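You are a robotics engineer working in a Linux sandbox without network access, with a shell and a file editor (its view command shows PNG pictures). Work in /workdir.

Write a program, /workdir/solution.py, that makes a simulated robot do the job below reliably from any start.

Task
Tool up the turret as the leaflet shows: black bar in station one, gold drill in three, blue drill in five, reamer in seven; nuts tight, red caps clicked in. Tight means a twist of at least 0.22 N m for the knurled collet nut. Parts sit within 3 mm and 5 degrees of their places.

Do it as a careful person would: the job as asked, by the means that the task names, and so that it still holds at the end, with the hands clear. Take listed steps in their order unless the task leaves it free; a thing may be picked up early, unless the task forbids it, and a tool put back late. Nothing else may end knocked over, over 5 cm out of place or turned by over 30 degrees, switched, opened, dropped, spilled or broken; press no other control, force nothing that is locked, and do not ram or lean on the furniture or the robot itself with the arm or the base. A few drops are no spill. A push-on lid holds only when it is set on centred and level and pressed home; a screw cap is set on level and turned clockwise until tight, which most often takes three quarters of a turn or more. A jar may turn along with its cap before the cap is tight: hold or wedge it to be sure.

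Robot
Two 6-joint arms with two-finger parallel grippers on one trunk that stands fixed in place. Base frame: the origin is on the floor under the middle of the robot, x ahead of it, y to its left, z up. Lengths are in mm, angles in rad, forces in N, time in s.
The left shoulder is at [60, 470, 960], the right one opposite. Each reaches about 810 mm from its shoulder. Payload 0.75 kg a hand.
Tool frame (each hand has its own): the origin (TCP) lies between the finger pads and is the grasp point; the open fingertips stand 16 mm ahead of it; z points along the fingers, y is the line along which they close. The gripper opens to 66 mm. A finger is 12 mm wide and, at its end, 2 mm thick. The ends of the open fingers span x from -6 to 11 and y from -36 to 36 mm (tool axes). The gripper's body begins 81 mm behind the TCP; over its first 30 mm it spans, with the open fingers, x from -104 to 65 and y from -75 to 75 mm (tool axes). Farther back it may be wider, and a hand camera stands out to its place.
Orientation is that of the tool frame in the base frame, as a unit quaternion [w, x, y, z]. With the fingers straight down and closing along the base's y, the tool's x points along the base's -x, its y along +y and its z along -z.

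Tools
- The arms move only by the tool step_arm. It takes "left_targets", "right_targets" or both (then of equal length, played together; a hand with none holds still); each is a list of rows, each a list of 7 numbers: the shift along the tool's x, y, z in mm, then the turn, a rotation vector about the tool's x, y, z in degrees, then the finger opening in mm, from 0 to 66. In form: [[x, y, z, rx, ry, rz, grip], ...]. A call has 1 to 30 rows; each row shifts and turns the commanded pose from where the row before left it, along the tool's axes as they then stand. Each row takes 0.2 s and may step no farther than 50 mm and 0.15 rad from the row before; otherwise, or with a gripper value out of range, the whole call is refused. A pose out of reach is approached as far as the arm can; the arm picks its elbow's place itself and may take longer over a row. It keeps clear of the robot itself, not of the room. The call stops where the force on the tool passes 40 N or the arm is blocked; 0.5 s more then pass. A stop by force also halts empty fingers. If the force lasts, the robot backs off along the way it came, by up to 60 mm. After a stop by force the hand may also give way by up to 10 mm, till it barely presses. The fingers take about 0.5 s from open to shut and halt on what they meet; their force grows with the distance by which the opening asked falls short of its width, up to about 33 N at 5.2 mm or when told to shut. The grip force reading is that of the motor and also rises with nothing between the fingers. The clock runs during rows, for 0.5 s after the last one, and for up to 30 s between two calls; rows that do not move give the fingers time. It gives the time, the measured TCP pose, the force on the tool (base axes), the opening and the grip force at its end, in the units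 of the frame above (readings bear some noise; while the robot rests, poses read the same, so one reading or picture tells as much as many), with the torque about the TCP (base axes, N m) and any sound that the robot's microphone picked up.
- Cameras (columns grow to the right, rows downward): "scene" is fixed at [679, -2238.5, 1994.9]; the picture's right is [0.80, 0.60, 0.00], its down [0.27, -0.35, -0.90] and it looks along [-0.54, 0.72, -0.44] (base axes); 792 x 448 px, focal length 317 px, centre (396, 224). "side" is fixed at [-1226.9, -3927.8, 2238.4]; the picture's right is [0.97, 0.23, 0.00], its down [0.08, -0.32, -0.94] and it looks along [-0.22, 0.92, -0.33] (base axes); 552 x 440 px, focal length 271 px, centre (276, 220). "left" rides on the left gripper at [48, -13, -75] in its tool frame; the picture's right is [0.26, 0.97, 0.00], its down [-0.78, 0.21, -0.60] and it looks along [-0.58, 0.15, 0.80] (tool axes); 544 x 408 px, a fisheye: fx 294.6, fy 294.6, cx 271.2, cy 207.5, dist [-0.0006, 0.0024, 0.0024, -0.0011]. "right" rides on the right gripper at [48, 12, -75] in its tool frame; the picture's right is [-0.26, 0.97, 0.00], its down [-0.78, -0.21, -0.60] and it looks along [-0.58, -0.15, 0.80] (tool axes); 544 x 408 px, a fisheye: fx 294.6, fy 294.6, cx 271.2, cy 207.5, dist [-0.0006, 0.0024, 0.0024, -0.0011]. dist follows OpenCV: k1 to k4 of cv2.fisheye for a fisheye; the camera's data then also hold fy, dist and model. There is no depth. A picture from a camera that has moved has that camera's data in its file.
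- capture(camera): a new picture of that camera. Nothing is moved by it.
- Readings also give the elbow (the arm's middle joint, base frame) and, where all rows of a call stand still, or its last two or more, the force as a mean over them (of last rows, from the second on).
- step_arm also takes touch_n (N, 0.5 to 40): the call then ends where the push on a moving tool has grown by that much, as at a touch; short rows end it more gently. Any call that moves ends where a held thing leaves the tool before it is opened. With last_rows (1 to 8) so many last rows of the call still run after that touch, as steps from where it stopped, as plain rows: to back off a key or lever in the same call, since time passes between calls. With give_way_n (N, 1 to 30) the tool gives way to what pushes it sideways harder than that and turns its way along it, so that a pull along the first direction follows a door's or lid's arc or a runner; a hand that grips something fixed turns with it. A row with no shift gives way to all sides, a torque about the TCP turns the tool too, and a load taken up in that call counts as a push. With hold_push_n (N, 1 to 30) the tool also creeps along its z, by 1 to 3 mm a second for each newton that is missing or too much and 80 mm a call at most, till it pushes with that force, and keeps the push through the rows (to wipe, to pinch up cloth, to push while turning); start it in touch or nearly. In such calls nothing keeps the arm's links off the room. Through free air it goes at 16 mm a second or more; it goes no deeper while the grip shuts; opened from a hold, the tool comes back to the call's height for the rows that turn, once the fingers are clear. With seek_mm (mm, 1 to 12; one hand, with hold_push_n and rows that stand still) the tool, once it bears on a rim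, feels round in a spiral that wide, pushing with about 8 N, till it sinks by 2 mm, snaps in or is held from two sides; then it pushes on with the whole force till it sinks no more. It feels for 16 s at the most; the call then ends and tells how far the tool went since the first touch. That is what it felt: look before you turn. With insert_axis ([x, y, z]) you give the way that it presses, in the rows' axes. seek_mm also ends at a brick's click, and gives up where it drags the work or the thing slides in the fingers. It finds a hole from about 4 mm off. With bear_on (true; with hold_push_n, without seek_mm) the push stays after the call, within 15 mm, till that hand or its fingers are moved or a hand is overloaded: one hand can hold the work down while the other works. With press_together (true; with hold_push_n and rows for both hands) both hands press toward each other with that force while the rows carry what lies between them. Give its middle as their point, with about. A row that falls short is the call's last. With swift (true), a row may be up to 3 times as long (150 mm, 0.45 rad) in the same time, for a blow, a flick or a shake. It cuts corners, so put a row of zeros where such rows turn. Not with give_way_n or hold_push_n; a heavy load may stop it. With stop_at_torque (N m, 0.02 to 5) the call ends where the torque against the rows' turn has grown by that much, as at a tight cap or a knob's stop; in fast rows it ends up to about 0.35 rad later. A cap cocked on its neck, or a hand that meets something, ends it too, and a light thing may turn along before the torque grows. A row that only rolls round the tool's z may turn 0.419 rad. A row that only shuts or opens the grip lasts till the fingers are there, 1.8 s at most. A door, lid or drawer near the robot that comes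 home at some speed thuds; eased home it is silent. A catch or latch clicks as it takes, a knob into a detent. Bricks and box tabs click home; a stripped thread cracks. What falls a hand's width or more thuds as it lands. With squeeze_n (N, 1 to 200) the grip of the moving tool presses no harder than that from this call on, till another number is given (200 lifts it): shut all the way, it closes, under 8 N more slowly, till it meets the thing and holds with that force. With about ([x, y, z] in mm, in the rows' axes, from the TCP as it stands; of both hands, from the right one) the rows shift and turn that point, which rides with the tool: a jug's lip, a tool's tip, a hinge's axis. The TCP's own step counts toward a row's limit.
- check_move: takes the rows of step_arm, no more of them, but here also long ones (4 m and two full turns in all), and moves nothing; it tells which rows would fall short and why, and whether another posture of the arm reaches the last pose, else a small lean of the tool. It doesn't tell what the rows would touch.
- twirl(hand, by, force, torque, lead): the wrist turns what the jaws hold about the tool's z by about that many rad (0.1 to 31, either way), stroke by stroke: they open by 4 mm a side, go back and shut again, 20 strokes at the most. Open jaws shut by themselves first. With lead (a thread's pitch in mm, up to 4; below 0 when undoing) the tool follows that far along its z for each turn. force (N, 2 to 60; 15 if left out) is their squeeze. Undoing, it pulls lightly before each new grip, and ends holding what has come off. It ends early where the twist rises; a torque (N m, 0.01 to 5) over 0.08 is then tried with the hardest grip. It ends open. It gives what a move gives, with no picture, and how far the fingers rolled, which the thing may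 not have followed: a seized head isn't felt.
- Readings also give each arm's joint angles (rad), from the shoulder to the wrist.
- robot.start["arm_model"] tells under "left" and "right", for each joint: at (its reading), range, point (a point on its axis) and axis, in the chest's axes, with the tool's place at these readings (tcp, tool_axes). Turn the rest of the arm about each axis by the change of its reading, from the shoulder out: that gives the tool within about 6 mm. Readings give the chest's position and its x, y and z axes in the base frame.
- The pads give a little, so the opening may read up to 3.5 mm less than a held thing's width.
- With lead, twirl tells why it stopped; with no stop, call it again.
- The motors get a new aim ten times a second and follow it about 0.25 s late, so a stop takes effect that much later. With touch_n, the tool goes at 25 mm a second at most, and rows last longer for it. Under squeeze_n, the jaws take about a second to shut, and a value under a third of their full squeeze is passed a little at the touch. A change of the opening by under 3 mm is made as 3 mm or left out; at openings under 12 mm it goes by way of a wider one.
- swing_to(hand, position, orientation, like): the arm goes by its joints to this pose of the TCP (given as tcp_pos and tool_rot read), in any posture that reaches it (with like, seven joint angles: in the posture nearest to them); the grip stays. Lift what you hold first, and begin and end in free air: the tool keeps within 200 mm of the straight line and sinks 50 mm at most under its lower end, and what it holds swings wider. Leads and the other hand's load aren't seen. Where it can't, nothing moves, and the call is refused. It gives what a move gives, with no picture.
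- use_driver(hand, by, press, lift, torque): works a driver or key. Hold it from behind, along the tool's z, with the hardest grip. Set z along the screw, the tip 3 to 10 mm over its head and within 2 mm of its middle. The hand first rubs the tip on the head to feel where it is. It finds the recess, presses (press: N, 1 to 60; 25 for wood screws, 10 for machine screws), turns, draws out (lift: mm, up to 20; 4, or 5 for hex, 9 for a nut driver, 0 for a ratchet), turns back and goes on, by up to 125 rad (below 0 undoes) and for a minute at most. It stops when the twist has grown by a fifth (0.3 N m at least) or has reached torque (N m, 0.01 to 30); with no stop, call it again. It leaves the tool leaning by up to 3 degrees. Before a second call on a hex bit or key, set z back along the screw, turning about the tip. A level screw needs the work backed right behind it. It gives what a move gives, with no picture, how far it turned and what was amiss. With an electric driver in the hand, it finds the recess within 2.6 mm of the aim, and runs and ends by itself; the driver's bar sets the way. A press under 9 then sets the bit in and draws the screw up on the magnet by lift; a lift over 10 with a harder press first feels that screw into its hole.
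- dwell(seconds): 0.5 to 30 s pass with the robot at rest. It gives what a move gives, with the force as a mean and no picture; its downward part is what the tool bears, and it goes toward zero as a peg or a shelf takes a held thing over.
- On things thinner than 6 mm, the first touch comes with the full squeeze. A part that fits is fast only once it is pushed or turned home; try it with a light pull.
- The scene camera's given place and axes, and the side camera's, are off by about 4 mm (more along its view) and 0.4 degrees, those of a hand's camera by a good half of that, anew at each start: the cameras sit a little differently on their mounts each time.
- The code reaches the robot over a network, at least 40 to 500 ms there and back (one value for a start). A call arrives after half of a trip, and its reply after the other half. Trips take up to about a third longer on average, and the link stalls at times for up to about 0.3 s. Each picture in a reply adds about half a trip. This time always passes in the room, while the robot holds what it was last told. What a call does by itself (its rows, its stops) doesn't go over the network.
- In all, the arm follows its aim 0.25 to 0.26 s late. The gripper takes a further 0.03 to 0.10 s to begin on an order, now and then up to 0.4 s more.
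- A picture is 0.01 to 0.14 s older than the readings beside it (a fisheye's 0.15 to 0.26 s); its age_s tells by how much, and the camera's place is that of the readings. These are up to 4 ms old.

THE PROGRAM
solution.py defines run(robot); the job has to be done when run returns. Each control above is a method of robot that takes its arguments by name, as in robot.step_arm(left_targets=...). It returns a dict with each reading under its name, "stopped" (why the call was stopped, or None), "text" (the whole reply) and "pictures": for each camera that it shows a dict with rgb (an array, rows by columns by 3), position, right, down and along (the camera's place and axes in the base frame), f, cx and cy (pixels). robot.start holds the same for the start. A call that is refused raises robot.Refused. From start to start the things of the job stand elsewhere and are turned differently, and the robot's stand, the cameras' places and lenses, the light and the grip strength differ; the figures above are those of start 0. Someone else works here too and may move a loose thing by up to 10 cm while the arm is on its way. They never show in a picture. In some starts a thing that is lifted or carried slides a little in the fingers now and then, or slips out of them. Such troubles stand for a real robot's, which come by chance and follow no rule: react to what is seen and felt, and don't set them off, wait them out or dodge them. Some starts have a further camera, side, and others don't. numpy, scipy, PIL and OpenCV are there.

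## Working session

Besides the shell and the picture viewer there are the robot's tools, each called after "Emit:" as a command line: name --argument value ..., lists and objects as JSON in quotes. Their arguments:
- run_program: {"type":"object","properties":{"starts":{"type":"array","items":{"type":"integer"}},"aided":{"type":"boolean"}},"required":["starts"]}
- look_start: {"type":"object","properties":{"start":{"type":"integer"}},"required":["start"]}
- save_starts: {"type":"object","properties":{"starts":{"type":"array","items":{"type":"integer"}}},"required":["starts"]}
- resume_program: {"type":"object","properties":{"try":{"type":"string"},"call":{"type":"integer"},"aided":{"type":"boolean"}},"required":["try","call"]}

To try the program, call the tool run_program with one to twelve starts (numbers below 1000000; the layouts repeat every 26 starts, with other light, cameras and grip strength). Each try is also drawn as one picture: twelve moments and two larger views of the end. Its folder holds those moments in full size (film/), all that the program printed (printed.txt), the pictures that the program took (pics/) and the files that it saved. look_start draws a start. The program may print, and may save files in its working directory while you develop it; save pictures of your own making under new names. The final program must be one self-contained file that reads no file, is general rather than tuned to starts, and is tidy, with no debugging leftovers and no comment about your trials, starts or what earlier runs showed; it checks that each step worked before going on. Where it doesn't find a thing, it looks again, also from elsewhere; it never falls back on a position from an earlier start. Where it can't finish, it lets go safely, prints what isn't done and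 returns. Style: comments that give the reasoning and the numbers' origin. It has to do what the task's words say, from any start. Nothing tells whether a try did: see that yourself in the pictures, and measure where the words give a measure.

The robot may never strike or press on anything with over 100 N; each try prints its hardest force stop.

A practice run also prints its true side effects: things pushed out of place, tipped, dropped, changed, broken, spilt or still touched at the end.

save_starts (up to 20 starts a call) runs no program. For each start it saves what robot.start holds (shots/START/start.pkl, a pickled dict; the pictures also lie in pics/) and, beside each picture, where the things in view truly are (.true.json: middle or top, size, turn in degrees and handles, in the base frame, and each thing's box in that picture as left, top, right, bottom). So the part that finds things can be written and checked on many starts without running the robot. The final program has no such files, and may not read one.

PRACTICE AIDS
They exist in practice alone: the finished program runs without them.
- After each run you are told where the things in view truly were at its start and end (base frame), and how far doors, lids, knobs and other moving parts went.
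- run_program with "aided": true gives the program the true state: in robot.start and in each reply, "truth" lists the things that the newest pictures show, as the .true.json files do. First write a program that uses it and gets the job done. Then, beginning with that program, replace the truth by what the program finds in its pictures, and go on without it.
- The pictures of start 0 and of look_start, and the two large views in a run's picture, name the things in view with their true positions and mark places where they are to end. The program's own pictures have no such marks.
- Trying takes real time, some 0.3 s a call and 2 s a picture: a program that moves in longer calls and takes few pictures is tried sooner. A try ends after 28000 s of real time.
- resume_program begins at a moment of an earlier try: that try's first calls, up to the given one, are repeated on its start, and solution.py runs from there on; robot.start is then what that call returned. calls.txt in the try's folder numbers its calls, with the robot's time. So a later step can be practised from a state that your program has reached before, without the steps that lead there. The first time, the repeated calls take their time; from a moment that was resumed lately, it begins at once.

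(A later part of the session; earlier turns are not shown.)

```bash
cd /workdir; cat src/j_hands.py
```

```text
# --------------------------------------------------------------------------- handling the parts
LOOKING_HEIGHT = 18.0  # with the foot this far over a mouth, the camera sees both
ENTRY_TRIES = 4


def giving(hand, q, point):
    """How the joints give when a point of the tool is pushed straight up, for each mm that it rises."""
    lever = jacobian(hand, q, forward(hand, q)(point))[2]
    way = lever * [1, 1, 1, 3, 3, 3]  # the wrist's joints are about three times as soft
    return way / (way @ lever)


def close_on(rig, kind, hold, tool):
    """Comes in from the backed-off pose and shuts the fingers on the part."""
    hand = hold.hand
    # Each move starts from where the last one truly ended, so short ones keep to the line.
    for distance in (28, 12):
        rig.glide(hand, backed_off(tool, distance), rest=1)
    rig.settle(hand, tool, hold.pad, (1.0, 1.2), 4)
    rig.set_grip(hand, 0)
    # The pads give by up to 3.5 mm.
    if not -4.5 < rig.arms[hand].opening - grip_width(kind, hold.height) < 2.5:
        raise Trouble(f"the fingers did not close on the {kind.name}")


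def let_go(rig, hand, opening):
    """Opens and backs off along the fingers."""
    rig.relax(hand)
    rig.set_grip(hand, opening)
    rig.arms[hand].load = None
    tool = rig.tool(hand)
    for distance in (12, BACK_OFF):
        rig.glide(hand, backed_off(tool, distance), rest=1)


class Carry:
    """One part in one hand, from taking it to letting it go."""

    def __init__(self, scout, part, hold):
        self.scout, self.rig, self.part, self.hold = scout, scout.rig, part, hold
        self.hand, self.arm, self.kind = hold.hand, scout.rig.arms[hold.hand], part.kind
        self.view = None  # the newest one; it tells what the arm's readings are off by hereabouts
        self.site = self.approach = None
        self.clicks = self.rig.clicks

    @property
    def clicked(self):
        return self.rig.clicks > self.clicks

    @property
    def holds(self):
        return self.arm.opening > self.kind.radius_at(0) / 2

    def take(self, site, approach):
        scout, rig, part, hand, hold = self.scout, self.rig, self.part, self.hand, self.hold
        scout.park(OTHER[hand])
        rig.attempt = [(site.pose.p, hold)]
        views = [scout.look_at(hand, part.middle, 250)]
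        if views[0]:
            scout.check_unmoved(views[0])
        rig.set_grip(hand, approach.opening)
        scout.travel(hand, rig.calibration.joints(hand, backed_off(hold.tool(site.pose, approach.spin))), rest=2)
        self.view = scout.look(hand)
        scout.check_unmoved(self.view)
        scout.confirm(part, [view for view in views + [self.view] if view])
        moved = Pose(part.pose.p, turn_onto(site.pose.R[:, 2], part.pose.R[:, 2]) @ site.pose.R)
        close_on(rig, self.kind, hold, scout.for_arm(self.view, hold.tool(moved, approach.spin)))
        # Shutting has centred the part between the fingers and squared it to them.
        grasp = rig.tool(hand).inv() @ scout.for_arm(self.view, part.pose)
        axis, pad = grasp.R[:, 2], grasp(UP * hold.height)
        part.grasp = grasp.turned(turn_onto(axis, axis * [1, 0, 1]), pad).shifted(-pad * [0, 1, 0])
        part.pose, self.arm.load = None, part
        self.rise(site.lift)
        self.look()

    def rise(self, height):
        """Goes straight up.

        Where the part lags, by its weight or because it binds, the next step is led the way that the
        joints give. The pull is then straight up, and does not cock the part in its hole.
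        """
        rig, hand = self.rig, self.hand
        start, risen, lag = rig.tool(hand), 0.0, 0.0
        for _ in range(round(height / 8) + 6):
            if risen > height - 3:
                return
            up = min(risen + (8 if lag or risen < 4 else 16), height)
            path = rig.line(hand, rig.tool(hand), start.shifted(UP * (up - lag)))
            rig.follow(hand, [q + lag * giving(hand, q, self.hold.pad) for q in path])
            risen = rig.tool(hand).p[2] - start.p[2]
            lag = min(up - risen, 8.0) if up - risen > 4 else 0.0
        raise Trouble(f"the {self.kind.name} does not come up")

    def look(self):
        """Takes a picture and finds how the part sits in the fingers."""
        part = self.part
        view = self.view = self.scout.look(self.hand)
        if not self.holds:
            raise Trouble(f"the {self.kind.name} has left the fingers")
        pose, solids = view.tool @ part.grasp, self.scout.solids()
        R = np.kron(np.eye(2), view.tool.R)
        # Between the pads it can slide and pivot, but hardly leave their middle plane.
        doubt = R @ np.diag(spread([1.5, 0.5, 1.5], [1.5, 3, 1.5]) ** 2) @ R.T
        fit = Fit(self.kind, pose, doubt, [view], solids, (8, 5, 3, 2))
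        if fit.agrees < 0.5:
            pad, axis = view.tool(self.hold.pad), pose.R[:, 2]
            slid = [pose.shifted(slide * axis).turned(turn(view.tool.R[:, 1] * pivot * DEG), pad)
                    for slide in range(-15, 16, 5) for pivot in range(-32, 33, 8)]
            best = max((Fit(self.kind, start, 4 * doubt, [view], solids, (8, 5, 3, 2)) for start in slid),
                       key=lambda other: other.agrees)
            fit = best if best.agrees > max(0.45, fit.agrees + 0.12) else fit
        if fit.agrees > 0.35:
            part.grasp = view.tool.inv() @ fit.pose
        view.blockers += part.solids(view.tool @ part.grasp)
        return fit

    def tool_for(self, foot):
        """The tool's pose that has the part's foot there and its axis as the site wants it."""
        grasp, R = self.part.grasp, self.hold.tool(self.site.pose, self.approach.spin).R
        R = turn_onto(R @ grasp.R[:, 2], self.site.pose.R[:, 2]) @ R
        return self.scout.for_arm(self.view, Pose(foot - R @ grasp.p, R))

    def foot(self):
        """Where the part's foot is by the arm's readings."""
        return self.scout.for_arm(self.view, Pose(np.zeros(3))).inv()(self.rig.tool(self.hand)(self.part.grasp.p))

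    def bring_over(self, site, approach):
        held = Hold.of(self.hand, self.part.grasp)
        self.site, self.approach, self.rig.attempt = site, approach, [(site.pose.p, self.hold)]
        if abs(held.lean - self.hold.lean) > 5 * DEG or abs(held.height - self.hold.height) > 4:
            self.hold, self.approach = held, best_approach(self.rig, held, site)
            if self.approach is None:
                raise Trouble(f"the {self.kind.name} has shifted too far in the fingers")
        over = self.tool_for(site.pose.p + UP * site.lift)
        self.scout.travel(self.hand, self.rig.calibration.joints(self.hand, over), rest=1)

    def put(self, site, approach):
        """Brings the part to the site and lets it go there."""
        self.bring_over(site, approach)
        if site.mouth:
            self.insert(site.mouth, site.pose.p)
        else:
            self.set_down(site.pose.p)
        self.part.pose = site.pose
        let_go(self.rig, self.hand, self.approach.opening)

    def set_down(self, foot, mouth=None):
        self.hover(foot)
        self.feel_down(self.find_mouth(mouth, foot), 0.0, 0)
        self.lower(foot[2])

    def insert(self, mouth, foot):
        """Gets the part through the mouth and down to its seat."""
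        rim = 0.0
        for attempt in range(ENTRY_TRIES):
            self.hover(mouth.point)
            point = self.find_mouth(mouth, mouth.point)
            # A picture tells least along the line of sight. If the foot has come to bear higher or
            # lower than the rim should be, then that is how far off it is along that line.
            sight = point - self.view.camera.p
            point = point + sight / sight[2] * rim * (attempt % 2)
            entered = self.feel_down(point, 5.0, 12)
            if entered:
                if mouth.guides:
                    self.lower(foot[2])
                else:
                    self.set_down(foot, mouth)
                if self.kind is CAP and self.foot()[2] < foot[2] + 9:
                    self.click_in()
                if self.clicked or self.foot()[2] < foot[2] + 6:
                    return
            rim = 0.0 if entered else float(np.clip(self.foot()[2] - mouth.point[2], -5, 5))
            self.rig.relax(self.hand)
            self.rise(max(mouth.point[2] + 8 - self.foot()[2], 8))
        raise Trouble(f"the {self.kind.name} does not go in")

    def put_away(self, slots):
        """Sets the part down wherever that is easiest with the hold that it has."""
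        bench, solids = self.scout.bench, self.scout.solids()
        self.rig.relax(self.hand)
        self.rise(lift_to_clear(self.kind, self.rig.tool(self.hand) @ self.part.grasp, solids))
        self.look()
        self.hold = Hold.of(self.hand, self.part.grasp)
        for sites in (standing_rests(self.kind, bench, solids, slots), lying_rests(self.kind, bench, solids)):
            sites = [site for site in sites if best_approach(self.rig, self.hold, site)]
            if sites:
                site = min(sites, key=lambda other: other.options[self.hold.key].cost)
                return self.put(site, site.options[self.hold.key])
        raise Trouble(f"there is no place for the {self.kind.name}")

    def find_mouth(self, mouth, point):
        """Where a point on a mouth's axis truly is: the part that forms it has some play in its own seat."""
        if mouth is None or mouth.part is None:
            return point
        fit = self.scout.refit(mouth.part, [self.view], SEATED)
        return (fit.pose @ mouth.part.pose.inv())(point) if fit.agrees > PRESENT else point

    def hover(self, point):
        """Brings the foot to where the camera sees both it and the point below, and looks."""
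        self.rig.relax(self.hand)
        goal = point + UP * LOOKING_HEIGHT
        # Short moves keep to the line. The last one goes down, as will all that follow.
        for up in np.arange(max(self.foot()[2] - goal[2] - 14, 10), 7, -14):
            self.rig.glide(self.hand, self.tool_for(goal + UP * up), rest=1)
        self.rig.glide(self.hand, self.tool_for(goal), rest=1)
        axis = self.part.grasp.R[:, 2]
        self.look()
        if angle_between(axis, self.part.grasp.R[:, 2]) > 1.5 * DEG:
            self.rig.glide(self.hand, self.tool_for(goal), rest=1)

    def sink(self, move):
        """A step down. As long as the foot follows, it bears on nothing, and the command has no lead."""
        before = self.foot()[2]
        self.rig.shift(self.hand, move)
        if self.foot()[2] < before + min(0.5 * move[2], -1.2):
            self.arm.aim = None

    def feel_down(self, point, depth, rubs):
        """Steers the foot down to a point and tells whether it got that much deeper.

        The joints stick and slip, so the foot comes down about a millimetre off, which is what the
        chamfers only just catch. Where it lands on the rim, it is rubbed round there with some 4 N,
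        in a spiral that slowly widens to meet what the picture had wrong.
        """
        rubbed = 0
        for _ in range(rubs + 24):
            foot, lead = self.foot(), self.arm.lead
            if foot[2] < point[2] - depth + 1:
                return True
            bears = lead[2] < (-8 if foot[2] < point[2] + 3 else -16)
            rubbed += bears
            if rubbed > rubs or norm(lead[:2]) > 10:
                break
            aim = point + 0.55 * math.sqrt(max(rubbed - 3, 0)) * flat(2.4 * rubbed)
            down = 0.0 if bears else np.clip((foot[2] - point[2]) / 3, 2.5, 5)
            self.sink(np.r_[(0.8 if bears else 0.5) * (aim - foot)[:2], -down])
        return False

    def drag(self, other, end):
        """Dips the held tool into the bore of a loose part and draws that along to the end place."""
        top = UP * other.kind.length
        # Rubbing on the rim would only push the part about, so each try comes down afresh.
        for attempt in range(16):
            self.hover(other.pose(top))
            fit = self.scout.refit(other, [self.view], STANDING)
            other.pose = fit.pose if fit.agrees > PRESENT else other.pose
            if self.feel_down(other.pose(top) + 0.5 * math.sqrt(attempt) * flat(2.4 * attempt), DIP, 0):
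                break
        else:
            raise Trouble(f"the {self.kind.name} does not go into the {other.kind.name}")
        self.rig.relax(self.hand)
        for place in np.linspace(other.pose.p, end, math.ceil(norm(end - other.pose.p) / 12) + 1)[1:]:
            self.rig.glide(self.hand, self.tool_for(place + top - UP * DIP), rest=1)
        other.pose = Pose(self.foot() * [1, 1, 0] + UP * end[2])
        self.rise(DIP + 15)

    def lower(self, level):
        """Goes on down till the part bears on something, as a rule with its foot on that level."""
        for _ in range(24):
            left, lead = self.foot()[2] - level, -self.arm.lead[2]
            # Short of its level, a lead alone may be the friction of a stretched arm.
            stuck = lead > 26 or (lead > 12 and self.arm.force[2] > 14)
            if stuck or (left < 2.5 and lead > 5) or left < -10:
                return
            self.sink(-UP * np.clip(left - lead, 3, 10))

    def click_in(self):
        """Presses till the cap snaps in. The soft joints give the 15 to 20 N when led 10 to 30 mm deeper."""
        for _ in range(10):
            if self.clicked or norm(self.arm.force) > 36:
                return
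            hand, q, foot = self.hand, self.arm.q, self.part.grasp.p
            self.rig.shift(hand, -4 * jacobian(hand, q, forward(hand, q)(foot))[:3] @ giving(hand, q, foot))


# ------------------------------------------------------------------------------------ the nuts
PITCH, THREAD_LENGTH = 1.5, 6.0  # the nut comes down by this much in a turn, and in all
NUT_GRIP, NUT_OPENING = 15.0, 56.0
SPIN_STEP = 10 * DEG
# A lead of the soft first joint pushes the nut sideways with a steady 13 to 17 N (much more counts as a
# blocked arm). The holder's shank then bears with 3.5 times that on its bore; with friction of 0.55 at a
# radius of 10 mm, and with its weight, it holds 0.35 N m or more. Leaning the hand that way adds to it.
WEDGING_LEAD, WEDGING_LEAN = 0.115, 4 * DEG
TIGHT, WRIST_FRICTION = 0.22, 0.15  # N m; the latter is what the hand reads when it turns a loose nut


def stances(rig, hold, site):
    """For each spin round the nut: what speaks against holding it so, and the posture; or None."""
    own, solids, found = hand_balls(hold.hand, NUT_OPENING), site.nearby(330), []
    for spin in np.arange(36) * SPIN_STEP:
        tool = hold.tool(site.pose, spin)
        postures = postures_for(rig, hold.hand, [tool, backed_off(tool)])
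        gap = -1.0
        if postures:
            swept = [placed(own, backed_off(tool, distance)) for distance in (0, BACK_OFF / 2, BACK_OFF)]
            gap = clearance(np.vstack(swept + [link_balls(links(hold.hand, postures[0])[1])]), solids, 7.0)
        found.append((ill_repute(rig, hold, site) + strain(postures[0]) + 2.5 * (7.0 - gap), postures[0]) if gap > 1.5 else None)
    return found


def strokes(rig, site, lengths):
    """The clockwise strokes, of so many steps, that there is room for: their cost, hold, first spin and angle."""
    for hold in (Hold(hand, lean * DEG, NUT_GRIP) for hand in HANDS for lean in range(0, 71, 10)):
        found = stances(rig, hold, site)
        for length in lengths:
            for first in range(36):
                arc = [found[(first - k) % 36] for k in range(length + 1)]
                if all(arc) and all(np.abs(a[1] - b[1]).max() < 0.5 for a, b in zip(arc, arc[1:])):
                    yield max(cost for cost, _ in arc), hold, first * SPIN_STEP, length * SPIN_STEP


class Spanner:
    """One hand that turns a nut, stroke by stroke."""

    def __init__(self, scout, nut, seat, lengths, drawback):
        """Picks the best stroke; drawback tells from its hand, first spin and angle what else speaks against one."""
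        options = strokes(scout.rig, Site(NUT, seat, scout.solids([nut])), lengths)
        best = min(options, key=lambda option: option[0] + drawback(option[1].hand, *option[2:]), default=None)
        if best is None:
            raise Trouble("there is no room to turn the nut")
        _, self.hold, self.spin, self.stroke = best
        self.scout, self.rig, self.nut, self.hand = scout, scout.rig, nut, self.hold.hand
        self.arm, self.view = self.rig.arms[self.hand], None
        self.side = 0  # that to which it wedges the holder: 1 is the left as seen from the shoulder
        self.rig.attempt = [(seat.p, self.hold)]

    def tool(self, turned, sunk=0.0):
        """The tool's pose when it has turned so far through a stroke."""
        tool = self.hold.tool(Pose(self.nut.pose.p - UP * sunk), self.spin - turned)
        return self.scout.for_arm(self.view, tool) if self.view else tool

    def arrive(self):
        self.scout.park(OTHER[self.hand])
        self.rig.set_grip(self.hand, NUT_OPENING)
        self.scout.travel(self.hand, self.rig.calibration.joints(self.hand, backed_off(self.tool(0.0))), rest=2)
        self.view = self.scout.look(self.hand)
        close_on(self.rig, NUT, self.hold, self.tool(0.0))

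    def posture(self, turned, sunk):
        tool, inward = self.tool(turned, sunk), flat(heading(SHOULDER[self.hand] - self.nut.pose.p))
        tool = tool.turned(turn(inward * self.side * WEDGING_LEAN), tool(self.hold.pad))
        return self.rig.calibration.joints(self.hand, tool) + MIRROR[self.hand] * self.side * WEDGING_LEAD * np.eye(6)[0]

    def swing(self, first, last, sunk=(0.0, 0.0)):
        count = max(1, math.ceil(abs(last - first) / (7 * DEG)))
        path = [self.posture(*stage) for stage in np.linspace((first, sunk[0]), (last, sunk[1]), count + 1)[1:]]
        if any(map(beyond_reserve, path)):
            raise Trouble(f"the {self.hand} arm cannot swing round the nut")
        self.rig.follow(self.hand, path, rest=1, pressing=bool(self.side))

    def grip_anew(self, sunk=0.0):
        """Opens at the end of a stroke, swings back and shuts again."""
        self.rig.set_grip(self.hand, NUT_OPENING)
        self.swing(self.stroke, 0.0, (sunk, sunk))
        self.rig.settle(self.hand, self.tool(0.0, sunk), self.hold.pad, (1.2, 1.2), 3)
        self.rig.set_grip(self.hand, 0)

    def twist(self):
        """The clockwise twist on the nut, in N m."""
        lever = (self.rig.tool(self.hand).p - self.nut.pose.p) / 1000
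        return (self.arm.moment + cross(lever, self.arm.force))[2] - WRIST_FRICTION

    def wedged_stroke(self, side):
        """A stroke with the holder wedged in its bore; returns the greatest twist."""
        self.side, twists, angles = side, [], np.linspace(0.0, self.stroke, 11)
        self.swing(0.0, 0.0)
        for first, last in zip(angles, angles[1:]):
            self.swing(first, last)
            twists.append(self.twist())
        self.side = 0
        self.swing(self.stroke, self.stroke)
        return max(twists)


def run_down(scout, nut, seat):
    """Turns the nut down its thread; returns pictures of it afterwards."""
    # Each stroke is one more chance to jog the nut, so few long ones are better.
    spanner = Spanner(scout, nut, seat, (3, 5, 8, 12, 18, 24), lambda hand, spin, stroke: 2 * math.pi / stroke)
    hand, stroke, left = spanner.hand, spanner.stroke, max(nut.pose.p[2] - seat.p[2], 0.0)
    spanner.arrive()
    # The holder is dragged along by up to a tenth of each stroke.
    count = math.ceil(1.1 * left / PITCH * 2 * math.pi / stroke) + 1
    sunk = np.minimum(np.arange(count + 1) * PITCH * stroke / (2 * math.pi), left)
    for k in range(count):
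        if k:
            spanner.grip_anew(sunk[k])
        # Bearing down a little lets the thread take.
        spanner.swing(0.0, stroke, (sunk[k] + 1.0, sunk[k + 1] + 1.5))
    let_go(scout.rig, hand, NUT_OPENING)
    # From above, its height is hard to tell.
    views = [scout.look(hand), scout.look_at(hand, nut.middle, 230, leans=(40, 32, 48, 24, 16))]
    return [view for view in views if view]


def tighten(scout, nut, seat):
    """Turns the nut till it has been felt tight in four strokes.

    Left alone, the holder turns along at 0.1 N m, and a second hand cannot always reach it. So it
    is wedged, to either side in turn: the push then adds to the twist read as often as it takes away.
    """
    def askew(hand, spin, stroke):
        # The push should bear on a pad, and not draw the nut out from between the fingers.
        return 40 * math.sin(spin - stroke / 2 - heading(seat.p - SHOULDER[hand])) ** 2

    spanner, firm = Spanner(scout, nut, seat, (3,), askew), 0
    spanner.arrive()
    for k in range(24):
        firm += spanner.wedged_stroke((-1) ** k) > TIGHT + 0.03
        if firm == 4:
            return let_go(scout.rig, spanner.hand, NUT_OPENING)
        spanner.grip_anew()
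    raise Trouble("the nut does not get tight")
```

```bash
cd /workdir; cat src/g_find.py src/d_parts.py
```

```text
# ------------------------------------------------------------------------------ finding things
def colour_ratios(view, pixels):
    """At these pixels the logarithms of red over green, of green over blue, and of green."""
    red, green, blue = np.moveaxis(np.log(np.float32(sample(view.blurred, pixels)) + 6), -1, 0)
    return np.stack([red - green, green - blue, green], -1)


def has_colour(colour, ratios):
    """Sorts colour ratios, taken against those of the bench's wood, by the parts' materials."""
    redder, yellower, lighter = np.moveaxis(ratios, -1, 0)
    grey = (redder < -0.06) & (yellower < -0.1) & (yellower > -0.55)
    return {"red": redder > 0.45, "brass": (redder < 0.45) & (yellower > 0.22), "blue": yellower < -0.55,
            "black": grey & (lighter < -0.6),
            # Steel also mirrors the wood, so only about half of it looks grey.
            "steel": grey & (lighter > -0.85)}[colour]


class Backdrop:
    """What a view should show if the bench were bare, and where it shows something else."""

    def __init__(self, view, bench, solids, wood=None):
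        pixels = np.stack(np.meshgrid(np.arange(0.0, view.lens.width, 2), np.arange(0.0, view.lens.height, 2)), -1)
        ratios, free = colour_ratios(view, pixels), view.free[::2, ::2] > 0
        self.evidence = np.zeros(free.shape, np.float32)  # 1: something else, -1: bare, 0: cannot tell
        self.wood = wood  # the table's colour; the one handed in is for views that show too little of it
        stations = [station(n)[:2] for n in range(1, 9)]
        tops = [(TABLE, 0.0, [], 0), (OCTAGON, TURRET_TOP, stations, STATION_RADIUS)] + list(RACKS.values())
        for corners, top, holes, radius in tops:
            points = view.on_level(pixels, bench.p[2] + top)
            on = free & (Prism("top", bench, corners, -99, 99).distance(points) < -3)
            local = bench.inv()(points[on])[:, :2]
            plain = ~hidden(solids + view.blockers, view.camera.p, points[on] + 3 * UP, 2.0)
            for hole in holes:
                plain &= np.linalg.norm(local - hole, axis=1) > radius + 3
            if corners is OCTAGON:
                plain &= np.linalg.norm(local, axis=1) > HUB_RADIUS + 4
            on[on] = plain
            if on.sum() < 300:
                continue
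            usual = np.median(ratios[on], 0)
            off = ratios[on] - usual
            # Shadows keep the colour to within 0.05 and darken by 0.6 at most.
            self.evidence[on] = np.where((np.hypot(off[:, 0], off[:, 1]) > 0.12) | (off[:, 2] < -0.75), 1, -1)
            if corners is TABLE and (wood is None or (on.sum() > 1500 and norm((usual - wood)[:2]) < 0.1)):
                self.wood = usual


@lru_cache(maxsize=8)
def edge_field(view):
    """Each pixel's edge strength (0 to 1) and direction, as a vector of twice its angle."""
    dx, dy = (cv2.Sobel(view.image, cv2.CV_32F, *order, scale=1 / 8) for order in ((1, 0), (0, 1)))
    xx, yy, xy = (dx * dx).mean(2), (dy * dy).mean(2), (dx * dy).mean(2)
    weight = np.clip((np.sqrt(xx + yy) - 2) / 5, 0, 1) / (xx + yy + 1e-6) * view.free
    return cv2.GaussianBlur(np.dstack([(xx - yy) * weight, 2 * xy * weight]), (0, 0), 1.3)


def ground_grid(xs, ys):
    return np.stack([*np.meshgrid(xs, ys, indexing="ij"), np.zeros((len(xs), len(ys)))], -1)


def leaflet_place(views, bench):
    """The leaflet's place on the bench: the rectangle of its size where no view shows wood."""
    size = 2.0
    xs, ys = np.arange(90, 480, size), np.arange(-460, 460, size)
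    grid = bench(ground_grid(xs, ys))
    wood = np.zeros(grid.shape[:2], np.float32)
    for view in views:
        wood += (sample(view.backdrop.evidence, view.project(grid) / 2, cv2.INTER_NEAREST) < 0) & ~hidden(
            fixture_solids(bench), view.camera.p, grid + UP)
    wood = np.minimum(wood, 1)
    rim = outline(rectangle(0, LEAFLET_DEPTH, -LEAFLET_WIDTH / 2, LEAFLET_WIDTH / 2), 0, 1)
    rim = rim[rim.points[:, 0] < 0.6 * LEAFLET_DEPTH]
    places = ground_grid(np.arange(130, 300, 3.0), np.arange(-180, 180, 5.0)).reshape(-1, 3)
    best = None
    for angle in np.arange(-21, 22, 1.5) * DEG:
        turned = rim.moved(Pose(np.zeros(3), about_z(angle)))
        merit = 0
        for step in (-9, -3, 3, 9):
            cells = ((places[:, None] + turned.points + step * turned.side)[..., :2] - [xs[0], ys[0]]) / size
            merit = merit + np.sign(step) * sample(wood, cells[..., ::-1]).mean(1)
        if best is None or merit.max() > best[0]:
            best = merit.max(), Pose(places[merit.argmax()], about_z(angle))
    return best[1]


def level_under(points, bench):
    """The height over the table of the fixture, if any, that lies under each point."""
    level = np.zeros(points.shape[:-1])
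    for solid in fixture_solids(bench):
        if isinstance(solid, Prism):
            over = solid.distance(points * [1, 1, 0] + UP * (bench.p[2] + 1)) < 0
            level[over] = np.maximum(level[over], solid.high)
    return level


class Clutter:
    """Cells over the bench, rated by how well the views agree that something stands there."""

    def __init__(self, views, bench, solids):
        size = 4.0
        grid = bench(ground_grid(np.arange(-210, 400, size), np.arange(-590, 590, size)))
        grid[..., 2] += level_under(grid, bench)
        self.cells = grid + UP * np.array([5.0, 18.0, 34.0, 60.0])[:, None, None, None]
        total, count = np.zeros((2,) + self.cells.shape[:-1], np.float32)
        for view in views:
            evidence = sample(view.backdrop.evidence, view.project(self.cells) / 2, cv2.INTER_NEAREST)
            told = evidence != 0
            evidence[told] *= ~hidden(solids, view.camera.p, self.cells[told])
            total += evidence
            count += np.abs(evidence)
        self.merit = np.array([cv2.GaussianBlur(layer, (0, 0), 5 / size) for layer in np.maximum(total / (count + 1), 0)])

    def strike_off(self, solids):
        for solid in solids:
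            self.merit[solid.distance(self.cells) < 14] = 0

    def spots(self, most):
        """The best places, one by one."""
        for _ in range(most):
            if self.merit.max() < 0.1:
                return
            spot = self.cells[np.unravel_index(self.merit.argmax(), self.merit.shape)]
            self.merit[:, np.linalg.norm((self.cells[0] - spot)[..., :2], axis=-1) < 24] = 0
            yield spot


def views_of(point, views, solids, most=5):
    """The views that show the point and its surroundings best."""
    cloud = point + 20 * np.array([(0, 0, 0), (1, 0, 0), (-1, 0, 0), (0, 1, 0), (0, -1, 0), (0, 0, 1)])
    rated = []
    for view in views:
        share = (view.shows(cloud) & ~hidden(solids + view.blockers, view.camera.p, cloud + 3 * UP)).mean()
        if share > 0.4:
            rated.append((share ** 2 / norm(point - view.camera.p), view))
    return [view for _, view in sorted(rated, key=lambda pair: -pair[0])[:most]]


def part_edges(kind, pose, view, solids, spacing):
    edges = kind.edges(pose, view.camera.p, spacing)
    edges = edges[view.shows(edges.points)]
    return edges[~hidden(solids + view.blockers, view.camera.p, edges.points + 0.7 * UP, -0.3)]


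class Fit:
    """A part's pose as fitted to the edges in some views, and how well it suits them."""

    def __init__(self, kind, pose, doubt, views, solids, reaches=(5, 3, 2), start=None):
        """pose and doubt are what is known beforehand: the spread of the middle's place and of the turn."""
        self.kind, self.views = kind, views
        middle = Pose(UP * kind.length / 2)
        expected, fitted, prior = pose @ middle, (start or pose) @ middle, np.linalg.inv(doubt)
        for reach in reaches:
            found, rows = [], []
            for view in views:
                edges = part_edges(kind, fitted @ middle.inv(), view, solids, 2.0)
                offset, weight, gain, seen = find_edges(view, view.camera, edges, reach)
                found.append((offset, weight, seen))
                rows.append(np.hstack([gain, cross(edges.points - fitted.p, gain)]))
            (offset, weight, seen), rows = (np.concatenate(column) for column in zip(*found)), np.vstack(rows)
            step, self.information, _ = robust_step(rows, offset, weight, 0.4 * reach, prior, fitted.step_to(expected))
            fitted = fitted.nudged(step)
        self.pose, self.middle = fitted @ middle.inv(), fitted.p
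        self.count = int(seen.sum())
        # A few points in view agree with anything, so they count as so many misses more.
        self.agrees = agreement(offset - rows @ step, weight, seen) * self.count / (self.count + 12)
        self.solids = solids

    @cached_property
    def coloured(self):
        """From 0 to 1: whether the part's place has the part's colour."""
        core, found = self.pose(self.kind.core), []
        for view in self.views:
            shown = core[view.shows(core) & ~hidden(self.solids + view.blockers, view.camera.p, core, -0.5)]
            found.append(has_colour(self.kind.colour, colour_ratios(view, view.project(shown)) - view.backdrop.wood))
        found = np.concatenate(found)
        return min(1.0, found.sum() / (len(found) + 2) / (0.45 if self.kind.colour == "steel" else 0.75))

    @property
    def merit(self):
        return self.agrees * self.coloured


@lru_cache(maxsize=None)
def all_directions(count=130):
    """Directions spread evenly over the sphere, some 18 degrees apart."""
    z = np.linspace(-1, 1, count)
    return [math.sqrt(1 - h * h) * flat(2.39996 * k) + h * UP for k, h in enumerate(z)]


def search_part(kind, spot, directions, views, solids, bench, tries):
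    """Tries the part near the spot with its axis in these directions; returns the best fits."""
    steps = np.arange(-21, 22, 3.0)
    support = float(level_under(spot[None], bench)[0])
    rated = []
    for axis in directions:
        # Upright it may stand in a hole; otherwise it rests on the table or on a fixture.
        levels = np.arange(support, -2, -3.5) if axis[2] == 1 else sorted({0.0, support})
        shifts = (ground_grid(steps, steps).reshape(-1, 1, 3) + np.outer(levels, UP)).reshape(-1, 3)
        pose = kind.resting(axis, np.r_[spot[:2], bench.p[2]])
        middle, merit, count = pose(UP * kind.length / 2), 0, 12
        for view in views:
            edges = kind.edges(pose, view.camera.p, 5.0)
            edges = edges[~hidden(solids, view.camera.p, edges.points + UP * (support + 1))]
            pixels, normal, _ = edge_frames(view, view.camera, edges)
            # Over so small a range the whole outline just slides across the picture.
            slide = view.project(middle + shifts) - view.project(middle)
            field = sample(edge_field(view), pixels + slide[:, None], cv2.INTER_NEAREST)
            merit = merit + field[..., 0] @ (normal[:, 0] ** 2 - normal[:, 1] ** 2) + field[..., 1] @ (2 * normal.prod(1))
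            count += len(edges)
        rated.append((merit.max() / count, pose.shifted(shifts[merit.argmax()])))
    doubt = np.diag(spread(4, 10) ** 2)
    return [Fit(kind, pose, doubt, views, solids, (4, 3, 2, 2)) for _, pose in sorted(rated, key=lambda pair: -pair[0])[:tries]]


def overlaps(kind, pose, solids):
    """Whether the part would run through another one."""
    return clearance(placed(kind.balls, pose), [solid for solid in solids if isinstance(solid, Rod)], 0.0) < -4


SURE = 0.53  # the merit of a part in its true pose is 0.6 to 0.85; that of anything else stays under 0.45


def find_parts(wanted, views, bench, solids):
    """Finds as many of the wanted kinds as it can, where no solid is as yet; returns their fits.

    Most parts stand upright, which is quick to try. What is left over is then tried in any pose.
    """
    wanted, solids, found, doubtful = list(wanted), list(solids), [], []
    clutter = Clutter(views, bench, solids)
    clutter.strike_off(solid for solid in solids if isinstance(solid, Rod))

    def fits_at(spot, kinds, directions, tries):
        near = views_of(spot, views, solids)
        return [fit for kind in dict.fromkeys(kinds) if near
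                for fit in search_part(kind, spot, directions, near, solids, bench, tries)
                if fit.merit > SURE and not overlaps(kind, fit.pose, solids)]

    def take_best(fits):
        if fits:
            best = max(fits, key=lambda fit: fit.merit)
            found.append(best)
            wanted.remove(best.kind)
            solids.extend(best.kind.rods(best.pose))
            clutter.strike_off(best.kind.rods(best.pose))

    for spot in clutter.spots(50):
        upright = fits_at(spot, wanted, [UP], 1)
        if not upright:
            doubtful.append(spot)
        elif not any(fit.merit > 0.65 and angle_between(fit.pose.R[:, 2], UP) < 8 * DEG for fit in upright):
            # A squat part on its side passes fairly well for one that stands.
            upright += fits_at(spot, [fit.kind for fit in upright], all_directions(), 6)
        take_best(upright)
    for spot in doubtful[:12]:
        if all(rod.distance(spot) > 10 for rod in solids if isinstance(rod, Rod)):
            take_best(fits_at(spot, wanted, all_directions(), 6))
    return found


def find_tools(wanted, slots, views, solids):
    """The fits of those tools that stand in one of the slots."""
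    doubt, fits, found = np.diag(spread([1, 1, 0.5], 2) ** 2), [], []
    for pose in slots:
        near = views_of(pose(60 * UP), views, solids)
        fits += [Fit(kind, pose, doubt, near, solids, (3, 2)) for kind in wanted if near]
    for fit in sorted(fits, key=lambda fit: -fit.merit):
        if fit.merit > 0.35 and all(fit.kind is not other.kind and norm(fit.pose.p - other.pose.p) > 20 for other in found):
            found.append(fit)
    return found


# ---------------------------------------------------------------------------------- the parts
class Kind:
    """A turned part. Its own frame has the origin at the foot and z along the axis.

    sections lists, from the foot up, each one's top, its radius at the bottom and at the top.
    grips are the heights to hold it at, best first; coloured is the stretch that has its colour.
    bore is the radius of the hole in its top, foot_bore that of a different one in its foot.
    """

    def __init__(self, name, colour, sections, bore, grips, coloured=None, foot_bore=0):
        self.name, self.colour, self.grips, self.bore, self.foot_bore = name, colour, grips, bore, foot_bore
        tops = [top for top, _, _ in sections]
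        self.sections = [(low, *section) for low, section in zip([0.0] + tops, sections)]
        self.length = tops[-1]
        self.coloured = coloured or (0.0, self.length)
        self.radius = max(r for _, _, r in sections)
        self.stands = self.length < 10 * self.radius_at(0)  # what is more slender needs a hole to stand in

    def radius_at(self, z):
        low, top, first, last = next((s for s in self.sections if z <= s[1]), self.sections[-1])
        return first + (last - first) * (z - low) / (top - low)

    def rods(self, pose):
        return [Rod(self.name, pose(UP * low), pose.R[:, 2], top - low, max(first, last))
                for low, top, first, last in self.sections]

    @cached_property
    def balls(self):
        out = []
        for low, top, first, last in self.sections:
            size = min(6.0, (top - low) / 2)
            ring = max(first, last) - size
            for z in np.linspace(low + size, top - size, math.ceil((top - low) / (1.6 * size))):
                out += [(*(ring * flat(a))[:2], z, size)
                        for a in np.linspace(0, 2 * math.pi, 1 + round(4.5 * ring / size), endpoint=False)]
        return np.array(out)

    @cached_property
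    def core(self):
        """Points that lie inside the outline from any side."""
        return np.array([UP * z + 0.55 * self.radius_at(z) * flat(1.7 * k)
                         for k, z in enumerate(np.linspace(self.coloured[0] + 3, self.coloured[1] - 3, 40))])

    def lying_axis(self, towards):
        """The axis of the part as it lies on its side, with its top end towards that heading."""
        slants = np.arange(50, 111) * DEG
        heights = [self.resting(about_y(a)[:, 2], np.zeros(3))(UP * self.balance)[2] for a in slants]
        return about_z(towards) @ about_y(slants[np.argmin(heights)])[:, 2]

    @cached_property
    def balance(self):
        """The height of its centre of mass."""
        return np.average([(low + top) / 2 for low, top, _, _ in self.sections],
                          weights=[(top - low) * (first + last) ** 2 for low, top, first, last in self.sections])

    def lowest(self, pose):
        """The part's lowest point; on end, the middle of its lower face."""
        axis = pose.R[:, 2]
        down = unit(axis * axis[2] - UP) * (abs(axis[2]) < 0.9999)
        return min((pose.p + z * axis + r * down for low, top, first, last in self.sections
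                    for z, r in ((low, first), (top, last))), key=lambda point: point[2])

    def resting(self, axis, place):
        """The pose with this axis that has the middle over the place and the lowest point on its level."""
        pose = Pose(place - axis * self.length / 2, along(axis))
        return pose.shifted(UP * (place[2] - self.lowest(pose)[2]))

    def edges(self, pose, eye, spacing=2.0):
        """The rims and the outline as they show from the eye, in the base frame."""
        eye = pose.inv()(eye)
        found = []
        for i, (low, top, first, last) in enumerate(self.sections):
            below = self.sections[i - 1][3] if i else 0.0
            above = self.sections[i + 1][2:] if i + 1 < len(self.sections) else (0.0, 0.0)
            # A rim shows where the part steps in, or where a chamfer begins.
            for z, r, next_r in ((low, first, below), (top, last, min(above))):
                if r > next_r + 1:
                    found.append(Edges.circle(UP * z, r, round(2 * math.pi * r / spacing)))
            # Where the line of sight grazes the section, be it a cylinder or a cone.
            grazing = (first + (last - first) * (eye[2] - low) / (top - low)) / (norm(eye[:2]) + 1e-9)
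            if abs(grazing) < 0.95 and top - low > 3:
                for side in (-1, 1):
                    out = flat(heading(eye) + side * math.acos(grazing))
                    found.append(Edges.line(first * out + UP * (low + 1), last * out + UP * (top - 1), spacing))
        for z, r, faces_eye in ((self.length, self.bore, eye[2] > self.length), (0.0, self.foot_bore, eye[2] < 0)):
            if r and faces_eye:
                found.append(Edges.circle(UP * z, r, round(2 * math.pi * r / spacing), 1))
        edges = Edges.joined(found)
        body = [Rod(self.name, UP * low, UP, top - low, min(first, last)) for low, top, first, last in self.sections]
        on_bore = edges.side.any(1)
        return edges[on_bore | ~hidden(body, eye, edges.points, -0.15)].moved(pose)


# Measured from close pictures; the diameters also by shutting the fingers on them.
SHANK = 36.5
BORING_HOLDER = Kind("boring holder", "black", [(SHANK, 9.75, 9.75), (70, 22.8, 22.8)], 9.9, [54, 67, 19, 8], (SHANK, 70))
COLLET_HOLDER = Kind("collet holder", "steel", [(SHANK, 9.75, 9.75), (53.8, 23, 23), (75.5, 15.9, 15.9)], 12.9, [65, 48, 74, 19, 8])
SLEEVE = Kind("reducing sleeve", "brass", [(29, 9.5, 9.5), (39, 15, 15)], 6.2, [38.5, 34, 42])
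COLLET = Kind("spring collet", "steel", [(28, 9.3, 12), (36.3, 12, 12), (38, 12, 10.7)], 6.2, [36, 39.5])
NUT = Kind("collet nut", "black", [(25.8, 21, 21)], 8.9, [15, 23], foot_bore=16.4)
CAP = Kind("red cap", "red", [(14.5, 9.0, 9.4), (26, 15.2, 15.2), (27.6, 15.2, 13.5)], 0, [25.5, 20.5, 29])
GOLD_DRILL = Kind("gold drill", "brass", [(108.5, 6, 6), (112, 6, 0.5)], 0, [52, 74, 100])
BLACK_BAR = Kind("black bar", "black", [(98, 6, 6)], 0, [52, 70, 85])
REAMER = Kind("reamer", "steel", [(102, 6, 6)], 0, [52, 74, 95])
BLUE_DRILL = Kind("blue drill", "blue", [(74.5, 6, 6), (80, 6, 0.5)], 0, [52, 68])
TOOLS = [GOLD_DRILL, BLACK_BAR, REAMER, BLUE_DRILL]
KIT = 4 * [CAP] + 2 * [COLLET_HOLDER, COLLET, NUT, BORING_HOLDER, SLEEVE] + TOOLS


class Part:
    def __init__(self, kind, pose):
        self.kind = kind
        self.pose = pose  # None while it is held or lost
        self.grasp = None  # its pose in the frame of the tool that holds it
        self.step = None  # the step of the job that it has been fitted in

    @property
    def middle(self):
        return self.pose(UP * self.kind.length / 2)

    def solids(self, pose=None):
        return self.kind.rods(pose or self.pose)
```

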